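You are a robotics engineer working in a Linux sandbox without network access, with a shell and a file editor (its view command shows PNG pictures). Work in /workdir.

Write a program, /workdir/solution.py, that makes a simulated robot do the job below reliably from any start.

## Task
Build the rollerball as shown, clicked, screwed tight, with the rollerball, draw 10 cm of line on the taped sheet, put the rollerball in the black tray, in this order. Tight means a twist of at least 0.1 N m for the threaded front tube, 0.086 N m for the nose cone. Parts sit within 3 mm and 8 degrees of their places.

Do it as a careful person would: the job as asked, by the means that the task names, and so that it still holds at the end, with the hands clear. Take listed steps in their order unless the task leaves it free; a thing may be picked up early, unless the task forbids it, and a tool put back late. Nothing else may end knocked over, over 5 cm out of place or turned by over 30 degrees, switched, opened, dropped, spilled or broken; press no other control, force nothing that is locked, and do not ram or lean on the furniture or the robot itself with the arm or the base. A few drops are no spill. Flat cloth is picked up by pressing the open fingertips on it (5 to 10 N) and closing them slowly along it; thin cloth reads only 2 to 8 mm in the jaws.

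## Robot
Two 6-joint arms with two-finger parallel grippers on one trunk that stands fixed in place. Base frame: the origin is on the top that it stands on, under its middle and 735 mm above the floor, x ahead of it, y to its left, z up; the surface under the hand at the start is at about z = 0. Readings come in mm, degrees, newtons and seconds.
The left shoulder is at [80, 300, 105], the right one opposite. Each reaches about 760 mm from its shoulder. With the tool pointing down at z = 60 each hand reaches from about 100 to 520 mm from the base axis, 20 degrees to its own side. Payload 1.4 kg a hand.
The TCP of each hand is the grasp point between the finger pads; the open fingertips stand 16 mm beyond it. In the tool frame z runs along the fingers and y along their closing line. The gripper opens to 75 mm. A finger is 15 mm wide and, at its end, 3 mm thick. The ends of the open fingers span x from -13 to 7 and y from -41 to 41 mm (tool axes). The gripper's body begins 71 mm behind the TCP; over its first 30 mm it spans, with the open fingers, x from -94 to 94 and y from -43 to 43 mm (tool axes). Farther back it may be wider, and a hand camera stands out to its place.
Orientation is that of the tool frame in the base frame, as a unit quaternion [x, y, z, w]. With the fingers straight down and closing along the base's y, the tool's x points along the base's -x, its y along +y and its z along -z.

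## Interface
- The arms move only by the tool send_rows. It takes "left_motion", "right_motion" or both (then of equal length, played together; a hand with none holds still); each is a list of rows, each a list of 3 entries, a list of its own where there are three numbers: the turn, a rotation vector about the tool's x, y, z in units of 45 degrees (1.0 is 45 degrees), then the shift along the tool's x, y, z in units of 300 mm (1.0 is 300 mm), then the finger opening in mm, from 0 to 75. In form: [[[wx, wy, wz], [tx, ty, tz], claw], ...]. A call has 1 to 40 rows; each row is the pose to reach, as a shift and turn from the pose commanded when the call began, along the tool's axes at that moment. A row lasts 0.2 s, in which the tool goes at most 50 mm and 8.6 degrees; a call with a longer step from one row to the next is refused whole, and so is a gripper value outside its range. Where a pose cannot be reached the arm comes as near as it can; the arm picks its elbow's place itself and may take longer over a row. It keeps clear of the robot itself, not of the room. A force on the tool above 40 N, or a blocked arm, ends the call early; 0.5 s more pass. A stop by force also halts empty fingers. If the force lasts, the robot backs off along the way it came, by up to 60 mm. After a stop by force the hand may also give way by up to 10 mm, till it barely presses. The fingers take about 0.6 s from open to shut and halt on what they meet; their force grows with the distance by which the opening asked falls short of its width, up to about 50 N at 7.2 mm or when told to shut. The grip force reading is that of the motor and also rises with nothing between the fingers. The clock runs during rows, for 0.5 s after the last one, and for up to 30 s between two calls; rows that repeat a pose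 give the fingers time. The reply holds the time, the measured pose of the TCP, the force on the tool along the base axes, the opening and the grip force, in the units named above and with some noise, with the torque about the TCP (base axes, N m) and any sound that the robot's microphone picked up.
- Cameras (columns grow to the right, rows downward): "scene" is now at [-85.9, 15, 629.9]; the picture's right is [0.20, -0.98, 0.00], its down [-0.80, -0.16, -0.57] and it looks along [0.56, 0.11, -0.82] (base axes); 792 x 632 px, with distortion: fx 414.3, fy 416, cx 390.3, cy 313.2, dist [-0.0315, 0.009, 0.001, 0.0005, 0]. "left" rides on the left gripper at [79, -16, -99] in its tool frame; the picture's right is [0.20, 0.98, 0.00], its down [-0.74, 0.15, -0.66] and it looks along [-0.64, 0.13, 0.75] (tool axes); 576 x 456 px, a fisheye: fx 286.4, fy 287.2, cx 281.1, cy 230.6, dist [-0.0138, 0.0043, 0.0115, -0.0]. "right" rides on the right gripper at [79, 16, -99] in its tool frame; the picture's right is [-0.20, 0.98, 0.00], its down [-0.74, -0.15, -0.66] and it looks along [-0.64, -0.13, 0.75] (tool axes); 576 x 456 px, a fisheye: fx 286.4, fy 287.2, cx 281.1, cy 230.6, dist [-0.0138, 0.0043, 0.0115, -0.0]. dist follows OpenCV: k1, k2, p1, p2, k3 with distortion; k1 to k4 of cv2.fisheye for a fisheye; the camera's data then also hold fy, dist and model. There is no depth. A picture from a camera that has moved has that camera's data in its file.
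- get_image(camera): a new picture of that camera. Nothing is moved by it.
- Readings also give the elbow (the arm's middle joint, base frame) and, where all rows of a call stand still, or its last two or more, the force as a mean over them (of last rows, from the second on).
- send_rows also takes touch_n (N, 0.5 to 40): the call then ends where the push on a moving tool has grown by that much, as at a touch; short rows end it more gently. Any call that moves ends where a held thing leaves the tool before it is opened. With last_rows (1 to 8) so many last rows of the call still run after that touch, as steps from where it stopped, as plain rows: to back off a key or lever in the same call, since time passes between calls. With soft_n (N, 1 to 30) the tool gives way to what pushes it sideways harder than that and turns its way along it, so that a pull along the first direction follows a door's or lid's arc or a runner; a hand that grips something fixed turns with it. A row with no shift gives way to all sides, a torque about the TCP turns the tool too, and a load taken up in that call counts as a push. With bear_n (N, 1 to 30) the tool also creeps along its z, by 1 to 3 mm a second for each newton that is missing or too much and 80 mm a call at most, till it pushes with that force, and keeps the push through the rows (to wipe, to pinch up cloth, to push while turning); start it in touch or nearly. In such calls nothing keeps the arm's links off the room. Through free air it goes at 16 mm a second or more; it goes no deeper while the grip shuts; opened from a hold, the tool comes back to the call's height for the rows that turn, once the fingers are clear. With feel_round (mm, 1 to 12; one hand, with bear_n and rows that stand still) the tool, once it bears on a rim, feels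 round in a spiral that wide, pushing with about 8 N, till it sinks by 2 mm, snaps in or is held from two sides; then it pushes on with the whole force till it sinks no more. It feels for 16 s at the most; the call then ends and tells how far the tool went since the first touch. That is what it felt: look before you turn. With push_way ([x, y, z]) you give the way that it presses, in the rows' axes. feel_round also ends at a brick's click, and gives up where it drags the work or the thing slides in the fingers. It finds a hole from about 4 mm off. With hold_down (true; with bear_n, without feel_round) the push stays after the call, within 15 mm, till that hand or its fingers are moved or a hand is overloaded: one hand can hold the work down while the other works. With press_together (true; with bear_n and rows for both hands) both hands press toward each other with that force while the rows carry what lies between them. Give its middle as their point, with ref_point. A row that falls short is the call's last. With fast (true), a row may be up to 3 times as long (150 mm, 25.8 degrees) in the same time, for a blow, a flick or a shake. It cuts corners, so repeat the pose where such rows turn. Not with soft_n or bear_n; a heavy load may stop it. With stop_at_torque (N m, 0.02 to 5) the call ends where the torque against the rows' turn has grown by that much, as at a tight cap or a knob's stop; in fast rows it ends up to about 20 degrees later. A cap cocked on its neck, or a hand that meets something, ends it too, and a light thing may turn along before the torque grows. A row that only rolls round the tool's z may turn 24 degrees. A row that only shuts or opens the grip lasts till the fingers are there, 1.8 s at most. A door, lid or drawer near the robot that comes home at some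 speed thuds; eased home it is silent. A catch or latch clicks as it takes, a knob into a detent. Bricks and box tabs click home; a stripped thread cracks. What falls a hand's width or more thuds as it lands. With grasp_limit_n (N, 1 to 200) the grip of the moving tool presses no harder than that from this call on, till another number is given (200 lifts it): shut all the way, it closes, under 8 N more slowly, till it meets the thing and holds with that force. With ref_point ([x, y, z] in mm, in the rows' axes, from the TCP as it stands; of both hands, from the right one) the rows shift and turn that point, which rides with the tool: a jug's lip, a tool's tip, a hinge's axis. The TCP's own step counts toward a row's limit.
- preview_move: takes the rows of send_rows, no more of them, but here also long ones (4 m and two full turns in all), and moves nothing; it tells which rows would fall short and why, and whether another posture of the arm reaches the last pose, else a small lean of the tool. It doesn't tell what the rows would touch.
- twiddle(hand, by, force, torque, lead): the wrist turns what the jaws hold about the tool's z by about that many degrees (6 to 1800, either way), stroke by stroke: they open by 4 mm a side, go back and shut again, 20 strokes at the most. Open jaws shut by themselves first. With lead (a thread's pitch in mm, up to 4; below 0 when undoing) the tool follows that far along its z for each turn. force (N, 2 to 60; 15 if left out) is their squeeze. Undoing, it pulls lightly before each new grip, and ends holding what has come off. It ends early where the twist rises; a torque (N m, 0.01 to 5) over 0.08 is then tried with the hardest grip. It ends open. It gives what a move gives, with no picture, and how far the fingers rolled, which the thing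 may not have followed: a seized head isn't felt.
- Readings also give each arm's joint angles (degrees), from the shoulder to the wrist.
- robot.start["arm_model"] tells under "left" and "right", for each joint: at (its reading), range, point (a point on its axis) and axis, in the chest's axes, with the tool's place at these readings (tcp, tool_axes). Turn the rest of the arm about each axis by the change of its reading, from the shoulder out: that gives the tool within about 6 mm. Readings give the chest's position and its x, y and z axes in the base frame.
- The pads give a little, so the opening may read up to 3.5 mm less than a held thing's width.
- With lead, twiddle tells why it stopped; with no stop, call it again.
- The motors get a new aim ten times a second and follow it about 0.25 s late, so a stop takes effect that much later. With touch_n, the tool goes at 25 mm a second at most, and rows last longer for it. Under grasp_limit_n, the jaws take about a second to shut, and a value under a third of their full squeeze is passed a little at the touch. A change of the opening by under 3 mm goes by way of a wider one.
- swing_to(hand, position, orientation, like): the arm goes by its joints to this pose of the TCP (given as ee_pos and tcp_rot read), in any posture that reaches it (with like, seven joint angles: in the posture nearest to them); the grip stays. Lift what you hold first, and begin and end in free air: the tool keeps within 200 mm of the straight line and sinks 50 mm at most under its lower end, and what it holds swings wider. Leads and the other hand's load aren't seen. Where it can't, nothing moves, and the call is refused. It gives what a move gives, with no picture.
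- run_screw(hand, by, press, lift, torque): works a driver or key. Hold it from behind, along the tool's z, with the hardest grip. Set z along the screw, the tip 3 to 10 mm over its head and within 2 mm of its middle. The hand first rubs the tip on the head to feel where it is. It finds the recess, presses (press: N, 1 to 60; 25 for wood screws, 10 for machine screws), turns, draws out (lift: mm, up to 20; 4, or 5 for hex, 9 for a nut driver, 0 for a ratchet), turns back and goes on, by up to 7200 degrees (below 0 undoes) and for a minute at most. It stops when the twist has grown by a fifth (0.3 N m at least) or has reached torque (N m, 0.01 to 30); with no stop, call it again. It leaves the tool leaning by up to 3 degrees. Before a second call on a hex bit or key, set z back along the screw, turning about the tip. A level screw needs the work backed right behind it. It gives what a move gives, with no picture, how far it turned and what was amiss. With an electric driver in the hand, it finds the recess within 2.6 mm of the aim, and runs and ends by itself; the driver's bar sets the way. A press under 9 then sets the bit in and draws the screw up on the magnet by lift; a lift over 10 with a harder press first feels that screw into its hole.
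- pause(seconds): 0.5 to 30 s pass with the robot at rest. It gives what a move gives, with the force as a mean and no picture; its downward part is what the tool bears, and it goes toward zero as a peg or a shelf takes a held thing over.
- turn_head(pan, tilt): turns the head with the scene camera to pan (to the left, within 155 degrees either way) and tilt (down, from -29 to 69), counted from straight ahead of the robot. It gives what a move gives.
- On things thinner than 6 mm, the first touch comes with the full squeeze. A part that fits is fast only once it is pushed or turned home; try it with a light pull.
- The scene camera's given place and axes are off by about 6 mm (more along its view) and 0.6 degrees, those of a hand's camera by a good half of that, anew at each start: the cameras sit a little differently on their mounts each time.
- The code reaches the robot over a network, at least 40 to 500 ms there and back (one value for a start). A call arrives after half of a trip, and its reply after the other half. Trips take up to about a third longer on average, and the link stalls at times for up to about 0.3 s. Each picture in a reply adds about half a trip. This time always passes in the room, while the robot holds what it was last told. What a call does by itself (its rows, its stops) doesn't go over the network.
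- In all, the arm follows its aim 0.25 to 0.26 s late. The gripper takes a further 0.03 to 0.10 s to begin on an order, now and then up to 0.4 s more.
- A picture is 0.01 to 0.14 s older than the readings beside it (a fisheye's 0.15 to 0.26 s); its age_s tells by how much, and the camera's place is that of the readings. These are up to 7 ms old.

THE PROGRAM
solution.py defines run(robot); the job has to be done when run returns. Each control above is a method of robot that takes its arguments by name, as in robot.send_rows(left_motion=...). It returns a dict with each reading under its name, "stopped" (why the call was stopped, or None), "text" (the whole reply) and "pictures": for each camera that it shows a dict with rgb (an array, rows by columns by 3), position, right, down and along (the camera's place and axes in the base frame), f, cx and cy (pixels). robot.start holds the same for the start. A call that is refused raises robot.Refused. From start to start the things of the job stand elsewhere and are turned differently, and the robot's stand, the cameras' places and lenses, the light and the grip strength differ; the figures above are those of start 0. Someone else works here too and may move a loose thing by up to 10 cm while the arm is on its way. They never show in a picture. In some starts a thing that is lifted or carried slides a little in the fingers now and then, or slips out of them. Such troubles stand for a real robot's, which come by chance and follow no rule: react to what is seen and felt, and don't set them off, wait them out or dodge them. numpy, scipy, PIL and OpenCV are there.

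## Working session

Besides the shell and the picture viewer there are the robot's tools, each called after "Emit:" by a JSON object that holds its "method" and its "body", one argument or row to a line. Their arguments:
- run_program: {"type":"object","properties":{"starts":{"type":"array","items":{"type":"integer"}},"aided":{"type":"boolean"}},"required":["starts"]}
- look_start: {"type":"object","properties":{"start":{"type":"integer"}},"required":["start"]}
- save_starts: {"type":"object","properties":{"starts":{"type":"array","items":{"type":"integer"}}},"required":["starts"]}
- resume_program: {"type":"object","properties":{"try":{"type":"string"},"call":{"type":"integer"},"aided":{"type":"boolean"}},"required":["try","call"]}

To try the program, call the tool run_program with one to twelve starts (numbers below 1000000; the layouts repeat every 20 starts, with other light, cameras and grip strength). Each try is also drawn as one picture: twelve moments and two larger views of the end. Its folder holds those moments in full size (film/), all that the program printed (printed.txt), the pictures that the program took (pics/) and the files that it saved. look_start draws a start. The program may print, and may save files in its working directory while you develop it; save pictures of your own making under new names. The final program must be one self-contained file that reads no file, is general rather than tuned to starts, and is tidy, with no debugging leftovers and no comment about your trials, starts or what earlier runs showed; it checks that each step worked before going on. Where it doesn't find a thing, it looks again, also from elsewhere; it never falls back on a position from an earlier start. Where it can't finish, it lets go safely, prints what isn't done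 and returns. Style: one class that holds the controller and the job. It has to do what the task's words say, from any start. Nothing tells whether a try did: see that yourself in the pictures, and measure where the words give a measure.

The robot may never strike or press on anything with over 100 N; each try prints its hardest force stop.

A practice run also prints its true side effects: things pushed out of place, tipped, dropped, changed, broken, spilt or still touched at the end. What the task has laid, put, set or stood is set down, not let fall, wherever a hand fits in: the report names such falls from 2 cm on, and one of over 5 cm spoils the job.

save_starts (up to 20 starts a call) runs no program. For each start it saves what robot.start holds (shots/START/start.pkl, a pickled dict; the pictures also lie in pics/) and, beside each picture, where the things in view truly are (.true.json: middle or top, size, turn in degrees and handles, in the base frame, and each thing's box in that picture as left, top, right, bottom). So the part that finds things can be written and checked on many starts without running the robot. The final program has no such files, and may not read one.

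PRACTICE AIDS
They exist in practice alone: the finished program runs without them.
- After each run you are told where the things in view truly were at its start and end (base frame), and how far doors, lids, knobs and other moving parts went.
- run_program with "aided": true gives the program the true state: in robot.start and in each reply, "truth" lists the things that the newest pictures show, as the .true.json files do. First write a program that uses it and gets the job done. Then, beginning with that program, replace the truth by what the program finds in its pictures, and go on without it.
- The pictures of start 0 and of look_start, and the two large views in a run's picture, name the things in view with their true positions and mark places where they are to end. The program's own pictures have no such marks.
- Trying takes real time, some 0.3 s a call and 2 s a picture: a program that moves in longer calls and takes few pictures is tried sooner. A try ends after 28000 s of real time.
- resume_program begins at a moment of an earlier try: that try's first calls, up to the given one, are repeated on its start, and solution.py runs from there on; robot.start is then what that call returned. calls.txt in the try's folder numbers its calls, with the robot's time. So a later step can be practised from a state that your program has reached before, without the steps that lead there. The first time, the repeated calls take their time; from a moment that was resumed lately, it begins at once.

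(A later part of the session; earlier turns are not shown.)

Emit:
{"method": "run_program", "body": {
  "starts": [413,404,402,409,507,516,519,510,500,501,512,518],
  "aided": true
}}

```text
start 413: the program ran to its end; ended at 767 s after 443 calls; force stops 0; side effects: none; picture: runs/036_start413/film.png
truly, at the start (base frame, mm): brass balance weight middle [343.0, 254.0, 36.0], turned -78.0 degrees; red band middle [315.0, 383.0, 29.0], turned -78.0 degrees; black grip sleeve middle [385.0, 308.0, 39.0], turned -78.0 degrees; white ring middle [324.0, 340.0, 29.0], turned -78.0 degrees; ink refill middle [366.0, 394.0, 68.0], turned -78.0 degrees; threaded front tube middle [375.0, 351.0, 52.0], turned -78.0 degrees; nose cone middle [270.0, 227.0, 7.0], turned -47.0 degrees; rollerball middle [220.0, 110.0, 54.0], turned -90.0 degrees; taped sheet middle [240.0, -25.0, 0.0], its own corners [[152.0, 37.0, 0.0], [152.0, -87.0, 0.0], [328.0, -87.0, 0.0], [328.0, 37.0, 0.0]], 100% lying open; tray top [372.0, 58.0, 4.0], turned -91.0 degrees; flask cap middle [370.0, -310.0, 8.0], turned -90.0 degrees; pen parts board middle [355.0, 324.0, 18.0], turned -78.0 degrees; square water flask middle [370.0, -380.0, 31.0], turned -90.0 degrees; leaflet middle [557.0, 186.0, 133.0], turned -85.0 degrees; medium blue brush middle [273.0, -202.0, 18.0], turned -90.0 degrees; mixing dish middle [370.0, -460.0, 9.0], turned -90.0 degrees
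truly, at the end (base frame, mm): red band middle [220.0, 110.0, 86.0], turned -131.0 degrees; black grip sleeve middle [220.0, 110.0, 115.0], turned -122.0 degrees; white ring middle [221.0, 110.0, 130.0], turned 135.0 degrees; threaded front tube middle [220.0, 110.0, 114.0], turned -152.0 degrees; nose cone middle [220.0, 110.0, 145.0], turned -16.0 degrees; rollerball middle [220.0, 110.0, 54.0], turned -90.0 degrees; taped sheet middle [240.0, -25.0, 0.0], its own corners [[152.0, 37.0, 0.0], [152.0, -87.0, 0.0], [328.0, -87.0, 0.0], [328.0, 37.0, 0.0]], 100% lying open; tray top [372.0, 58.0, 4.0], turned -91.0 degrees; flask cap middle [370.0, -310.0, 8.0], turned -90.0 degrees; square water flask middle [370.0, -380.0, 31.0], turned -90.0 degrees; medium blue brush middle [273.0, -202.0, 18.0], turned -90.0 degrees; mixing dish middle [370.0, -460.0, 9.0], turned -90.0 degrees; leaflet middle [594.0, -395.0, 133.0], turned -90.0 degrees; thin red brush middle [273.0, -166.0, 17.0], turned -90.0 degrees; paint caddy middle [225.0, -390.0, 14.0], turned -90.0 degrees; brush rest middle [253.0, -165.0, 9.0], turned -90.0 degrees
Trouble: the nose cone is not where it was expected.
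NOTE recover nose cone c 268 fit 68 
NOTE  -> [279. 227.   6.] -144 ([270.0, 227.0, 7.0], 106, -47.0)
Trouble: the arm has no room for a step.
NOTE recover rollerball c 438 fit 206 
NOTE  -> [229. 110.  86.] S ([219.0, 109.0, 54.0], 3, -90.0)
Trouble: the arm has no room for a step.
NOTE recover rollerball c 439 fit 206 
NOTE  -> [229. 110.  86.] S ([219.0, 109.0, 54.0], 3, -90.0)
Trouble: the arm has no room for a step.
NOTE recover rollerball c 440 fit 206 
NOTE  -> [229. 110.  86.] S ([219.0, 109.0, 54.0], 3, -90.0)
Trouble: the arm has no room for a step.
NOTE recover rollerball c 441 fit 206 
NOTE  -> [229. 110.  86.] S ([219.0, 109.0, 54.0], 3, -90.0)
Trouble: the arm has no room for a step.
Not done: drawing the line, putting the rollerball in the tray.
calls 444 pics 74 t 766.8 cpu 116 real 1851

start 404: the program ran to its end; ended at 812 s after 387 calls; force stops 0; side effects: none; picture: runs/036_start404/film.png
truly, at the start (base frame, mm): brass balance weight middle [269.0, 351.0, 36.0], turned -55.0 degrees; red band middle [194.0, 460.0, 29.0], turned -55.0 degrees; black grip sleeve middle [287.0, 417.0, 39.0], turned -55.0 degrees; white ring middle [219.0, 424.0, 29.0], turned -55.0 degrees; ink refill middle [236.0, 490.0, 68.0], turned -55.0 degrees; threaded front tube middle [261.0, 453.0, 52.0], turned -55.0 degrees; nose cone middle [244.0, 388.0, 39.0], turned -55.0 degrees; rollerball middle [270.0, 210.0, 54.0], turned -90.0 degrees; taped sheet middle [290.0, 75.0, 0.0], its own corners [[202.0, 137.0, 0.0], [202.0, 13.0, 0.0], [378.0, 13.0, 0.0], [378.0, 137.0, 0.0]], 100% lying open; tray top [441.0, 240.0, 4.0], turned -104.0 degrees; square water flask middle [420.0, -280.0, 31.0], turned -90.0 degrees; mixing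 dish middle [420.0, -360.0, 9.0], turned -90.0 degrees; black tray middle [441.0, 240.0, 8.0], turned -104.0 degrees; flask cap middle [420.0, -210.0, 8.0], turned -90.0 degrees; paint caddy middle [275.0, -290.0, 14.0], turned -90.0 degrees; pen parts board middle [253.0, 420.0, 18.0], turned -55.0 degrees
truly, at the end (base frame, mm): red band middle [438.0, 239.0, 14.0], turned 166.0 degrees; black grip sleeve middle [432.0, 211.0, 14.0], turned 166.0 degrees; white ring middle [428.0, 196.0, 14.0], turned 166.0 degrees; threaded front tube middle [432.0, 211.0, 14.0], turned 166.0 degrees; nose cone middle [424.0, 181.0, 14.0], turned 166.0 degrees; rollerball middle [446.0, 270.0, 14.0], turned 166.0 degrees; taped sheet middle [290.0, 75.0, 0.0], its own corners [[202.0, 137.0, 0.0], [202.0, 13.0, 0.0], [378.0, 13.0, 0.0], [378.0, 137.0, 0.0]], 100% lying open; tray top [441.0, 240.0, 4.0], turned -104.0 degrees; square water flask middle [420.0, -280.0, 31.0], turned -90.0 degrees; mixing dish middle [420.0, -360.0, 9.0], turned -90.0 degrees; flask cap middle [420.0, -210.0, 8.0], turned -90.0 degrees; paint caddy middle [275.0, -290.0, 14.0], turned -90.0 degrees; black tray middle [441.0, 240.0, 8.0], turned -104.0 degrees; medium blue brush middle [327.0, -109.0, 18.0], turned -90.0 degrees; leaflet middle [644.0, -295.0, 133.0], turned -90.0 degrees; leaflet middle [616.0, 218.0, 133.0], turned -90.0 degrees
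Trouble: the rollerball is not where it was expected.
NOTE recover rollerball c 329 fit 73 
NOTE  -> [287.  80.  10.] -125 ([302.0, 102.0, 11.0], 91, 145.0)
line 126
The job is done.
calls 388 pics 72 t 811.6 cpu 98 real 1936

start 402: the program ran to its end; ended at 727 s after 417 calls; force stops 0; side effects: none; picture: runs/036_start402/film.png
truly, at the start (base frame, mm): brass balance weight middle [232.0, 296.0, 36.0], turned -97.0 degrees; red band middle [249.0, 427.0, 29.0], turned -97.0 degrees; black grip sleeve middle [289.0, 333.0, 39.0], turned -97.0 degrees; white ring middle [243.0, 383.0, 29.0], turned -97.0 degrees; ink refill middle [300.0, 420.0, 68.0], turned -97.0 degrees; threaded front tube middle [295.0, 376.0, 52.0], turned -97.0 degrees; nose cone middle [238.0, 339.0, 39.0], turned -97.0 degrees; rollerball middle [270.0, 160.0, 54.0], turned -90.0 degrees; taped sheet middle [290.0, 25.0, 0.0], its own corners [[202.0, 87.0, 0.0], [202.0, -37.0, 0.0], [378.0, -37.0, 0.0], [378.0, 87.0, 0.0]], 100% lying open; tray top [435.0, 188.0, 4.0], turned -79.0 degrees; square water flask middle [420.0, -330.0, 31.0], turned -90.0 degrees; flask cap middle [420.0, -260.0, 8.0], turned -90.0 degrees; mixing dish middle [420.0, -410.0, 9.0], turned -90.0 degrees; black tray middle [435.0, 188.0, 8.0], turned -79.0 degrees; paint caddy middle [275.0, -340.0, 14.0], turned -90.0 degrees; pen parts board middle [266.0, 358.0, 18.0], turned -97.0 degrees
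truly, at the end (base frame, mm): red band middle [434.0, 186.0, 14.0], turned -169.0 degrees; black grip sleeve middle [439.0, 158.0, 14.0], turned -169.0 degrees; white ring middle [442.0, 143.0, 14.0], turned -169.0 degrees; threaded front tube middle [439.0, 158.0, 14.0], turned -169.0 degrees; nose cone middle [445.0, 128.0, 14.0], turned -169.0 degrees; rollerball middle [427.0, 218.0, 14.0], turned -169.0 degrees; taped sheet middle [290.0, 25.0, 0.0], its own corners [[202.0, 87.0, 0.0], [202.0, -37.0, 0.0], [378.0, -37.0, 0.0], [378.0, 87.0, 0.0]], 100% lying open; tray top [435.0, 188.0, 4.0], turned -79.0 degrees; square water flask middle [420.0, -330.0, 31.0], turned -90.0 degrees; flask cap middle [420.0, -260.0, 8.0], turned -90.0 degrees; mixing dish middle [420.0, -410.0, 9.0], turned -90.0 degrees; paint caddy middle [275.0, -340.0, 14.0], turned -90.0 degrees; black tray middle [435.0, 188.0, 8.0], turned -79.0 degrees; medium blue brush middle [323.0, -152.0, 18.0], turned -90.0 degrees; thin red brush middle [323.0, -116.0, 17.0], turned -90.0 degrees; brush rest middle [303.0, -115.0, 9.0], turned -90.0 degrees
line 128
The job is done.
calls 418 pics 69 t 727.2 cpu 75 real 1876

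start 409: the program ran to its end; ended at 663 s after 416 calls; force stops 0; side effects: none; picture: runs/036_start409/film.png
truly, at the start (base frame, mm): brass balance weight middle [262.0, 273.0, 36.0], turned -53.0 degrees; black grip sleeve middle [277.0, 339.0, 39.0], turned -53.0 degrees; white ring middle [209.0, 343.0, 29.0], turned -53.0 degrees; ink refill middle [224.0, 410.0, 68.0], turned -53.0 degrees; threaded front tube middle [251.0, 375.0, 52.0], turned -53.0 degrees; nose cone middle [235.0, 308.0, 39.0], turned -53.0 degrees; rollerball middle [270.0, 160.0, 54.0], turned -90.0 degrees; taped sheet middle [290.0, 25.0, 0.0], its own corners [[202.0, 87.0, 0.0], [202.0, -37.0, 0.0], [378.0, -37.0, 0.0], [378.0, 87.0, 0.0]], 100% lying open; tray top [427.0, 71.0, 4.0], turned -84.0 degrees; square water flask middle [420.0, -330.0, 31.0], turned -90.0 degrees; flask cap middle [420.0, -260.0, 8.0], turned -90.0 degrees; mixing dish middle [420.0, -410.0, 9.0], turned -90.0 degrees; paint caddy middle [275.0, -340.0, 14.0], turned -90.0 degrees; pen parts board middle [243.0, 341.0, 18.0], turned -53.0 degrees; medium blue brush middle [323.0, -152.0, 18.0], turned -90.0 degrees; thin red brush middle [323.0, -116.0, 17.0], turned -90.0 degrees
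truly, at the end (base frame, mm): red band middle [428.0, 74.0, 14.0], turned -175.0 degrees; black grip sleeve middle [431.0, 45.0, 14.0], turned -175.0 degrees; white ring middle [432.0, 30.0, 14.0], turned -175.0 degrees; threaded front tube middle [431.0, 46.0, 14.0], turned -175.0 degrees; nose cone middle [434.0, 15.0, 14.0], turned -175.0 degrees; rollerball middle [426.0, 106.0, 14.0], turned -175.0 degrees; taped sheet middle [290.0, 25.0, 0.0], its own corners [[202.0, 87.0, 0.0], [202.0, -37.0, 0.0], [378.0, -37.0, 0.0], [378.0, 87.0, 0.0]], 100% lying open; tray top [427.0, 71.0, 4.0], turned -84.0 degrees; square water flask middle [420.0, -330.0, 31.0], turned -90.0 degrees; flask cap middle [420.0, -260.0, 8.0], turned -90.0 degrees; mixing dish middle [420.0, -410.0, 9.0], turned -90.0 degrees; paint caddy middle [275.0, -340.0, 14.0], turned -90.0 degrees; medium blue brush middle [323.0, -152.0, 18.0], turned -90.0 degrees; black tray middle [427.0, 71.0, 8.0], turned -84.0 degrees; leaflet middle [598.0, 160.0, 133.0], turned -87.0 degrees; thin red brush middle [323.0, -116.0, 17.0], turned -90.0 degrees
line 126
The job is done.
calls 417 pics 71 t 663.4 cpu 74 real 1800

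start 507: the program ran to its end; ended at 674 s after 397 calls; force stops 0; side effects: none; picture: runs/036_start507/film.png
truly, at the start (base frame, mm): brass balance weight middle [309.0, 268.0, 36.0], turned -102.0 degrees; red band middle [337.0, 397.0, 29.0], turned -102.0 degrees; black grip sleeve middle [369.0, 300.0, 39.0], turned -102.0 degrees; white ring middle [327.0, 354.0, 29.0], turned -102.0 degrees; ink refill middle [388.0, 386.0, 68.0], turned -102.0 degrees; threaded front tube middle [378.0, 343.0, 52.0], turned -102.0 degrees; nose cone middle [318.0, 311.0, 39.0], turned -102.0 degrees; rollerball middle [220.0, 110.0, 54.0], turned -90.0 degrees; taped sheet middle [240.0, -25.0, 0.0], its own corners [[152.0, 37.0, 0.0], [152.0, -87.0, 0.0], [328.0, -87.0, 0.0], [328.0, 37.0, 0.0]], 100% lying open; tray top [413.0, -5.0, 4.0], turned -96.0 degrees; flask cap middle [370.0, -310.0, 8.0], turned -90.0 degrees; pen parts board middle [348.0, 327.0, 18.0], turned -102.0 degrees; square water flask middle [370.0, -380.0, 31.0], turned -90.0 degrees; leaflet middle [574.0, 198.0, 133.0], turned -90.0 degrees; medium blue brush middle [273.0, -202.0, 18.0], turned -90.0 degrees; mixing dish middle [370.0, -460.0, 9.0], turned -90.0 degrees
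truly, at the end (base frame, mm): red band middle [411.0, -8.0, 14.0], turned 174.0 degrees; black grip sleeve middle [408.0, -37.0, 14.0], turned 174.0 degrees; white ring middle [406.0, -52.0, 14.0], turned 174.0 degrees; threaded front tube middle [408.0, -36.0, 14.0], turned 173.0 degrees; nose cone middle [404.0, -67.0, 14.0], turned -6.0 degrees; rollerball middle [414.0, 24.0, 14.0], turned 174.0 degrees; taped sheet middle [240.0, -25.0, 0.0], its own corners [[152.0, 37.0, 0.0], [152.0, -87.0, 0.0], [328.0, -87.0, 0.0], [328.0, 37.0, 0.0]], 100% lying open; tray top [413.0, -5.0, 4.0], turned -96.0 degrees; flask cap middle [370.0, -310.0, 8.0], turned -90.0 degrees; square water flask middle [370.0, -380.0, 31.0], turned -90.0 degrees; medium blue brush middle [273.0, -202.0, 18.0], turned -90.0 degrees; mixing dish middle [370.0, -460.0, 9.0], turned -90.0 degrees; leaflet middle [594.0, -395.0, 133.0], turned -90.0 degrees; thin red brush middle [273.0, -166.0, 17.0], turned -90.0 degrees; paint caddy middle [225.0, -390.0, 14.0], turned -90.0 degrees; brush rest middle [253.0, -165.0, 9.0], turned -90.0 degrees
line 124
The job is done.
calls 398 pics 79 t 674.0 cpu 87 real 1807

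start 516: the program ran to its end; ended at 841 s after 423 calls; force stops 0; side effects: none; picture: runs/036_start516/film.png
truly, at the start (base frame, mm): brass balance weight middle [317.0, 194.0, 36.0], turned -66.0 degrees; red band middle [265.0, 315.0, 29.0], turned -66.0 degrees; black grip sleeve middle [347.0, 255.0, 39.0], turned -66.0 degrees; white ring middle [282.0, 274.0, 29.0], turned -66.0 degrees; ink refill middle [312.0, 335.0, 68.0], turned -66.0 degrees; threaded front tube middle [330.0, 295.0, 52.0], turned -66.0 degrees; nose cone middle [312.0, 228.0, 39.0], turned 56.0 degrees; rollerball middle [270.0, 110.0, 54.0], turned -90.0 degrees; taped sheet middle [290.0, -25.0, 0.0], its own corners [[202.0, 37.0, 0.0], [202.0, -87.0, 0.0], [378.0, -87.0, 0.0], [378.0, 37.0, 0.0]], 100% lying open; tray top [450.0, 8.0, 4.0], turned -88.0 degrees; flask cap middle [420.0, -310.0, 8.0], turned -90.0 degrees; square water flask middle [420.0, -380.0, 31.0], turned -90.0 degrees; pen parts board middle [315.0, 265.0, 18.0], turned -66.0 degrees; medium blue brush middle [323.0, -202.0, 18.0], turned -90.0 degrees; paint caddy middle [275.0, -390.0, 14.0], turned -90.0 degrees; thin red brush middle [323.0, -166.0, 17.0], turned -90.0 degrees
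truly, at the end (base frame, mm): red band middle [448.0, 16.0, 14.0], turned -178.0 degrees; black grip sleeve middle [449.0, -13.0, 14.0], turned -178.0 degrees; white ring middle [450.0, -28.0, 14.0], turned -178.0 degrees; threaded front tube middle [449.0, -12.0, 14.0], turned -178.0 degrees; nose cone middle [450.0, -43.0, 13.0], turned 175.0 degrees; rollerball middle [448.0, 48.0, 15.0], turned -178.0 degrees; taped sheet middle [290.0, -25.0, 0.0], its own corners [[202.0, 37.0, 0.0], [202.0, -87.0, 0.0], [378.0, -87.0, 0.0], [378.0, 37.0, 0.0]], 100% lying open; tray top [451.0, 7.0, 4.0], turned -88.0 degrees; flask cap middle [420.0, -310.0, 8.0], turned -90.0 degrees; square water flask middle [420.0, -380.0, 31.0], turned -90.0 degrees; medium blue brush middle [323.0, -202.0, 18.0], turned -90.0 degrees; paint caddy middle [275.0, -390.0, 14.0], turned -90.0 degrees; thin red brush middle [323.0, -166.0, 17.0], turned -90.0 degrees; brush rest middle [303.0, -165.0, 9.0], turned -90.0 degrees; mixing dish middle [420.0, -460.0, 9.0], turned -90.0 degrees; thick black brush middle [323.0, -130.0, 19.0], turned -90.0 degrees
line 126
The job is done.
calls 424 pics 71 t 840.4 cpu 73 real 1975

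start 519: the program ran to its end; ended at 753 s after 426 calls; force stops 0; side effects: none; picture: runs/036_start519/film.png
truly, at the start (base frame, mm): brass balance weight middle [177.0, 444.0, 36.0], turned -124.0 degrees; red band middle [251.0, 554.0, 29.0], turned -124.0 degrees; black grip sleeve middle [244.0, 452.0, 39.0], turned -124.0 degrees; white ring middle [226.0, 517.0, 29.0], turned -124.0 degrees; ink refill middle [294.0, 524.0, 68.0], turned -124.0 degrees; threaded front tube middle [269.0, 488.0, 52.0], turned -124.0 degrees; nose cone middle [201.0, 481.0, 39.0], turned -124.0 degrees; rollerball middle [270.0, 360.0, 54.0], turned -90.0 degrees; taped sheet middle [290.0, 225.0, 0.0], its own corners [[202.0, 287.0, 0.0], [202.0, 163.0, 0.0], [378.0, 163.0, 0.0], [378.0, 287.0, 0.0]], 100% lying open; tray top [458.0, 268.0, 4.0], turned -88.0 degrees; mixing dish middle [420.0, -210.0, 9.0], turned -90.0 degrees; pen parts board middle [235.0, 484.0, 18.0], turned -124.0 degrees; square water flask middle [420.0, -130.0, 31.0], turned -90.0 degrees; paint caddy middle [275.0, -140.0, 14.0], turned -90.0 degrees; flask cap middle [420.0, -60.0, 8.0], turned -90.0 degrees; leaflet middle [644.0, -145.0, 133.0], turned -90.0 degrees
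truly, at the end (base frame, mm): red band middle [319.0, 216.0, 10.0], turned -109.0 degrees; black grip sleeve middle [346.0, 206.0, 11.0], turned -109.0 degrees; threaded front tube middle [346.0, 207.0, 11.0], turned -107.0 degrees; nose cone middle [375.0, 196.0, 11.0], turned 70.0 degrees; rollerball middle [288.0, 227.0, 11.0], turned -109.0 degrees; taped sheet middle [290.0, 225.0, 0.0], its own corners [[202.0, 287.0, 0.0], [202.0, 163.0, 0.0], [378.0, 163.0, 0.0], [378.0, 287.0, 0.0]], 100% lying open; mixing dish middle [420.0, -210.0, 9.0], turned -90.0 degrees; square water flask middle [420.0, -130.0, 31.0], turned -90.0 degrees; thick black brush middle [323.0, 113.0, 19.0], turned -90.0 degrees; thin red brush middle [323.0, 78.0, 18.0], turned -90.0 degrees; paint caddy middle [275.0, -140.0, 14.0], turned -90.0 degrees; brush rest middle [303.0, 79.0, 9.0], turned -90.0 degrees; black tray middle [458.0, 268.0, 8.0], turned -88.0 degrees; medium blue brush middle [323.0, 42.0, 19.0], turned -90.0 degrees; flask cap middle [420.0, -60.0, 8.0], turned -90.0 degrees; leaflet middle [644.0, -145.0, 133.0], turned -90.0 degrees
line 120
Trouble: the tray is not where it was.
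NOTE recover rollerball c 383 fit 84 held
NOTE  -> [459. 262.  82.] -82 ([453.0, 297.0, 45.0], 89, -176.0)
Trouble: the tray is not where it was.
NOTE recover rollerball c 389 fit 87 held
NOTE  -> [459. 262.  80.] -82 ([455.0, 298.0, 46.0], 90, -174.0)
Trouble: the tray is not where it was.
NOTE recover rollerball c 395 fit 90 held
NOTE  -> [461. 263.  80.] -82 ([456.0, 299.0, 47.0], 90, -174.0)
Trouble: the tray is not where it was.
NOTE recover rollerball c 401 fit 93 held
NOTE  -> [460. 262.  79.] -82 ([454.0, 299.0, 48.0], 90, -173.0)
Trouble: the tray is not where it was.
Not done: putting the rollerball in the tray.
calls 427 pics 76 t 752.8 cpu 79 real 2041

start 510: the program ran to its end; ended at 687 s after 394 calls; force stops 0; side effects: none; picture: runs/036_start510/film.png
truly, at the start (base frame, mm): brass balance weight middle [240.0, 353.0, 36.0], turned -126.0 degrees; red band middle [319.0, 460.0, 29.0], turned -126.0 degrees; black grip sleeve middle [308.0, 358.0, 39.0], turned -126.0 degrees; white ring middle [293.0, 424.0, 29.0], turned -126.0 degrees; ink refill middle [361.0, 429.0, 68.0], turned -126.0 degrees; threaded front tube middle [334.0, 393.0, 52.0], turned -126.0 degrees; nose cone middle [266.0, 389.0, 39.0], turned -126.0 degrees; rollerball middle [270.0, 210.0, 54.0], turned -90.0 degrees; taped sheet middle [290.0, 75.0, 0.0], its own corners [[202.0, 137.0, 0.0], [202.0, 13.0, 0.0], [378.0, 13.0, 0.0], [378.0, 137.0, 0.0]], 100% lying open; tray top [479.0, 116.0, 4.0], turned -97.0 degrees; square water flask middle [420.0, -280.0, 31.0], turned -90.0 degrees; mixing dish middle [420.0, -360.0, 9.0], turned -90.0 degrees; flask cap middle [420.0, -210.0, 8.0], turned -90.0 degrees; paint caddy middle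 [275.0, -290.0, 14.0], turned -90.0 degrees; pen parts board middle [300.0, 391.0, 18.0], turned -126.0 degrees; black tray middle [479.0, 116.0, 8.0], turned -97.0 degrees
truly, at the end (base frame, mm): red band middle [474.0, 122.0, 15.0], turned 173.0 degrees; black grip sleeve middle [471.0, 94.0, 14.0], turned 173.0 degrees; white ring middle [469.0, 78.0, 15.0], turned 173.0 degrees; threaded front tube middle [471.0, 94.0, 14.0], turned 173.0 degrees; nose cone middle [467.0, 64.0, 14.0], turned -7.0 degrees; rollerball middle [479.0, 155.0, 14.0], turned 173.0 degrees; taped sheet middle [290.0, 75.0, 0.0], its own corners [[202.0, 137.0, 0.0], [202.0, 13.0, 0.0], [378.0, 13.0, 0.0], [378.0, 137.0, 0.0]], 100% lying open; tray top [479.0, 116.0, 4.0], turned -97.0 degrees; square water flask middle [420.0, -280.0, 31.0], turned -90.0 degrees; mixing dish middle [420.0, -360.0, 9.0], turned -90.0 degrees; flask cap middle [420.0, -210.0, 8.0], turned -90.0 degrees; paint caddy middle [275.0, -290.0, 14.0], turned -90.0 degrees; black tray middle [479.0, 116.0, 8.0], turned -97.0 degrees; medium blue brush middle [328.0, -106.0, 19.0], turned -90.0 degrees; leaflet middle [644.0, -295.0, 133.0], turned -90.0 degrees; thin red brush middle [328.0, -70.0, 17.0], turned -90.0 degrees
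line 124
The job is done.
calls 395 pics 68 t 686.8 cpu 68 real 1777

start 500: the program ran to its end; ended at 649 s after 373 calls; force stops 0; side effects: none; picture: runs/036_start500/film.png
truly, at the start (base frame, mm): brass balance weight middle [238.0, 306.0, 36.0], turned -120.0 degrees; red band middle [304.0, 419.0, 29.0], turned -120.0 degrees; black grip sleeve middle [305.0, 317.0, 39.0], turned -120.0 degrees; white ring middle [282.0, 381.0, 29.0], turned -120.0 degrees; ink refill middle [349.0, 393.0, 68.0], turned -120.0 degrees; threaded front tube middle [327.0, 355.0, 52.0], turned -120.0 degrees; nose cone middle [260.0, 344.0, 39.0], turned -120.0 degrees; rollerball middle [270.0, 160.0, 54.0], turned -90.0 degrees; taped sheet middle [290.0, 25.0, 0.0], its own corners [[202.0, 87.0, 0.0], [202.0, -37.0, 0.0], [378.0, -37.0, 0.0], [378.0, 87.0, 0.0]], 100% lying open; tray top [421.0, 91.0, 4.0], turned -92.0 degrees; square water flask middle [420.0, -330.0, 31.0], turned -90.0 degrees; flask cap middle [420.0, -260.0, 8.0], turned -90.0 degrees; pen parts board middle [293.0, 349.0, 18.0], turned -120.0 degrees; mixing dish middle [420.0, -410.0, 9.0], turned -90.0 degrees; paint caddy middle [275.0, -340.0, 14.0], turned -90.0 degrees; leaflet middle [585.0, 228.0, 133.0], turned -91.0 degrees
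truly, at the end (base frame, mm): red band middle [419.0, 92.0, 14.0], turned 178.0 degrees; black grip sleeve middle [417.0, 63.0, 14.0], turned 178.0 degrees; white ring middle [417.0, 47.0, 14.0], turned 178.0 degrees; ink refill middle [418.0, 77.0, 14.0], turned 178.0 degrees; threaded front tube middle [418.0, 63.0, 14.0], turned 177.0 degrees; nose cone middle [416.0, 32.0, 14.0], turned 177.0 degrees; rollerball middle [420.0, 124.0, 14.0], turned 178.0 degrees; taped sheet middle [290.0, 25.0, 0.0], its own corners [[202.0, 87.0, 0.0], [202.0, -37.0, 0.0], [378.0, -37.0, 0.0], [378.0, 87.0, 0.0]], 100% lying open; tray top [421.0, 91.0, 4.0], turned -92.0 degrees; square water flask middle [420.0, -330.0, 31.0], turned -90.0 degrees; flask cap middle [420.0, -260.0, 8.0], turned -90.0 degrees; mixing dish middle [420.0, -410.0, 9.0], turned -90.0 degrees; paint caddy middle [275.0, -340.0, 14.0], turned -90.0 degrees; medium blue brush middle [323.0, -152.0, 18.0], turned -90.0 degrees; black tray middle [421.0, 91.0, 8.0], turned -92.0 degrees; leaflet middle [585.0, 228.0, 133.0], turned -91.0 degrees
line 124
The job is done.
calls 374 pics 69 t 649.1 cpu 69 real 1753

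start 501: the program ran to its end; ended at 703 s after 401 calls; force stops 0; side effects: none; picture: runs/036_start501/film.png
truly, at the start (base frame, mm): brass balance weight middle [361.0, 309.0, 36.0], turned -89.0 degrees; red band middle [360.0, 441.0, 29.0], turned -89.0 degrees; black grip sleeve middle [413.0, 354.0, 39.0], turned -89.0 degrees; white ring middle [360.0, 397.0, 29.0], turned -89.0 degrees; ink refill middle [412.0, 442.0, 68.0], turned -89.0 degrees; threaded front tube middle [412.0, 398.0, 52.0], turned -89.0 degrees; nose cone middle [361.0, 353.0, 39.0], turned -89.0 degrees; rollerball middle [270.0, 160.0, 54.0], turned -90.0 degrees; taped sheet middle [290.0, 25.0, 0.0], its own corners [[202.0, 87.0, 0.0], [202.0, -37.0, 0.0], [378.0, -37.0, 0.0], [378.0, 87.0, 0.0]], 100% lying open; tray top [430.0, 85.0, 4.0], turned -82.0 degrees; square water flask middle [420.0, -330.0, 31.0], turned -90.0 degrees; flask cap middle [420.0, -260.0, 8.0], turned -90.0 degrees; pen parts board middle [387.0, 375.0, 18.0], turned -89.0 degrees; mixing dish middle [420.0, -410.0, 9.0], turned -90.0 degrees; paint caddy middle [275.0, -340.0, 14.0], turned -90.0 degrees; medium blue brush middle [323.0, -152.0, 18.0], turned -90.0 degrees
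truly, at the end (base frame, mm): red band middle [430.0, 83.0, 14.0], turned -173.0 degrees; black grip sleeve middle [434.0, 54.0, 14.0], turned -173.0 degrees; white ring middle [435.0, 39.0, 14.0], turned -173.0 degrees; threaded front tube middle [434.0, 55.0, 14.0], turned -173.0 degrees; nose cone middle [438.0, 24.0, 14.0], turned -173.0 degrees; rollerball middle [426.0, 115.0, 14.0], turned -173.0 degrees; taped sheet middle [290.0, 25.0, 0.0], its own corners [[202.0, 87.0, 0.0], [202.0, -37.0, 0.0], [378.0, -37.0, 0.0], [378.0, 87.0, 0.0]], 100% lying open; tray top [430.0, 85.0, 4.0], turned -82.0 degrees; square water flask middle [420.0, -330.0, 31.0], turned -90.0 degrees; flask cap middle [420.0, -260.0, 8.0], turned -90.0 degrees; mixing dish middle [420.0, -410.0, 9.0], turned -90.0 degrees; paint caddy middle [275.0, -340.0, 14.0], turned -90.0 degrees; medium blue brush middle [323.0, -152.0, 18.0], turned -90.0 degrees; black tray middle [430.0, 85.0, 8.0], turned -82.0 degrees; thin red brush middle [323.0, -116.0, 17.0], turned -90.0 degrees; brush rest middle [303.0, -115.0, 9.0], turned -90.0 degrees
line 126
The job is done.
calls 402 pics 74 t 703.3 cpu 80 real 1791

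start 512: the program ran to its end; ended at 645 s after 381 calls; force stops 0; side effects: none; picture: runs/036_start512/film.png
truly, at the start (base frame, mm): brass balance weight middle [281.0, 253.0, 36.0], turned -72.0 degrees; red band middle [240.0, 378.0, 29.0], turned -72.0 degrees; black grip sleeve middle [316.0, 311.0, 39.0], turned -72.0 degrees; white ring middle [253.0, 336.0, 29.0], turned -72.0 degrees; ink refill middle [289.0, 394.0, 68.0], turned -72.0 degrees; threaded front tube middle [303.0, 352.0, 52.0], turned -72.0 degrees; nose cone middle [267.0, 294.0, 39.0], turned -72.0 degrees; rollerball middle [220.0, 110.0, 54.0], turned -90.0 degrees; taped sheet middle [240.0, -25.0, 0.0], its own corners [[152.0, 37.0, 0.0], [152.0, -87.0, 0.0], [328.0, -87.0, 0.0], [328.0, 37.0, 0.0]], 100% lying open; tray top [422.0, 8.0, 4.0], turned -90.0 degrees; flask cap middle [370.0, -310.0, 8.0], turned -90.0 degrees; square water flask middle [370.0, -380.0, 31.0], turned -90.0 degrees; pen parts board middle [285.0, 323.0, 18.0], turned -72.0 degrees; medium blue brush middle [273.0, -202.0, 18.0], turned -90.0 degrees; mixing dish middle [370.0, -460.0, 9.0], turned -90.0 degrees; leaflet middle [594.0, -395.0, 133.0], turned -90.0 degrees
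truly, at the end (base frame, mm): red band middle [420.0, 7.0, 14.0], turned -180.0 degrees; black grip sleeve middle [420.0, -21.0, 14.0], turned -180.0 degrees; white ring middle [420.0, -37.0, 14.0], turned -179.0 degrees; threaded front tube middle [420.0, -21.0, 14.0], turned -179.0 degrees; nose cone middle [420.0, -52.0, 14.0], turned -179.0 degrees; rollerball middle [420.0, 40.0, 14.0], turned -180.0 degrees; taped sheet middle [240.0, -25.0, 0.0], its own corners [[152.0, 37.0, 0.0], [152.0, -87.0, 0.0], [328.0, -87.0, 0.0], [328.0, 37.0, 0.0]], 100% lying open; tray top [422.0, 8.0, 4.0], turned -90.0 degrees; flask cap middle [370.0, -310.0, 8.0], turned -90.0 degrees; square water flask middle [370.0, -380.0, 31.0], turned -90.0 degrees; medium blue brush middle [273.0, -202.0, 18.0], turned -90.0 degrees; mixing dish middle [370.0, -460.0, 9.0], turned -90.0 degrees; leaflet middle [594.0, -395.0, 133.0], turned -90.0 degrees; thin red brush middle [273.0, -166.0, 17.0], turned -90.0 degrees; paint caddy middle [225.0, -390.0, 14.0], turned -90.0 degrees; black tray middle [422.0, 8.0, 8.0], turned -90.0 degrees
line 128
The job is done.
calls 382 pics 67 t 645.2 cpu 73 real 1761

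start 518: the program ran to its end; ended at 743 s after 422 calls; force stops 0; side effects: none; picture: runs/036_start518/film.png
truly, at the start (base frame, mm): brass balance weight middle [332.0, 330.0, 36.0], turned -56.0 degrees; red band middle [259.0, 439.0, 29.0], turned -56.0 degrees; black grip sleeve middle [351.0, 395.0, 39.0], turned -56.0 degrees; white ring middle [298.0, 400.0, 29.0], turned -88.0 degrees; ink refill middle [302.0, 468.0, 68.0], turned -56.0 degrees; threaded front tube middle [327.0, 432.0, 52.0], turned -56.0 degrees; nose cone middle [308.0, 366.0, 39.0], turned -56.0 degrees; rollerball middle [270.0, 210.0, 54.0], turned -90.0 degrees; taped sheet middle [290.0, 75.0, 0.0], its own corners [[202.0, 137.0, 0.0], [202.0, 13.0, 0.0], [378.0, 13.0, 0.0], [378.0, 137.0, 0.0]], 100% lying open; tray top [456.0, 161.0, 4.0], turned -79.0 degrees; square water flask middle [420.0, -280.0, 31.0], turned -90.0 degrees; mixing dish middle [420.0, -360.0, 9.0], turned -90.0 degrees; flask cap middle [420.0, -210.0, 8.0], turned -90.0 degrees; paint caddy middle [275.0, -290.0, 14.0], turned -90.0 degrees; pen parts board middle [317.0, 399.0, 18.0], turned -56.0 degrees; black tray middle [456.0, 161.0, 8.0], turned -79.0 degrees
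truly, at the end (base frame, mm): red band middle [454.0, 161.0, 14.0], turned -169.0 degrees; black grip sleeve middle [460.0, 133.0, 14.0], turned -169.0 degrees; white ring middle [463.0, 118.0, 14.0], turned -169.0 degrees; threaded front tube middle [460.0, 133.0, 14.0], turned -169.0 degrees; nose cone middle [466.0, 103.0, 14.0], turned -169.0 degrees; rollerball middle [448.0, 193.0, 14.0], turned -169.0 degrees; taped sheet middle [290.0, 75.0, 0.0], its own corners [[202.0, 137.0, 0.0], [202.0, 13.0, 0.0], [378.0, 13.0, 0.0], [378.0, 137.0, 0.0]], 100% lying open; tray top [456.0, 161.0, 4.0], turned -79.0 degrees; square water flask middle [420.0, -280.0, 31.0], turned -90.0 degrees; mixing dish middle [420.0, -360.0, 9.0], turned -90.0 degrees; flask cap middle [420.0, -210.0, 8.0], turned -90.0 degrees; paint caddy middle [275.0, -290.0, 14.0], turned -90.0 degrees; black tray middle [456.0, 161.0, 8.0], turned -79.0 degrees; medium blue brush middle [327.0, -106.0, 19.0], turned -90.0 degrees; leaflet middle [644.0, -295.0, 133.0], turned -90.0 degrees; leaflet middle [633.0, 234.0, 133.0], turned -92.0 degrees
Trouble: the white ring is not where it was expected.
NOTE recover white ring c 240 fit 60 
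NOTE  -> [309. 400.  26.] S ([298.0, 400.0, 29.0], 0, -88.0)
line 114
The job is done.
calls 423 pics 78 t 742.5 cpu 95 real 1880
```

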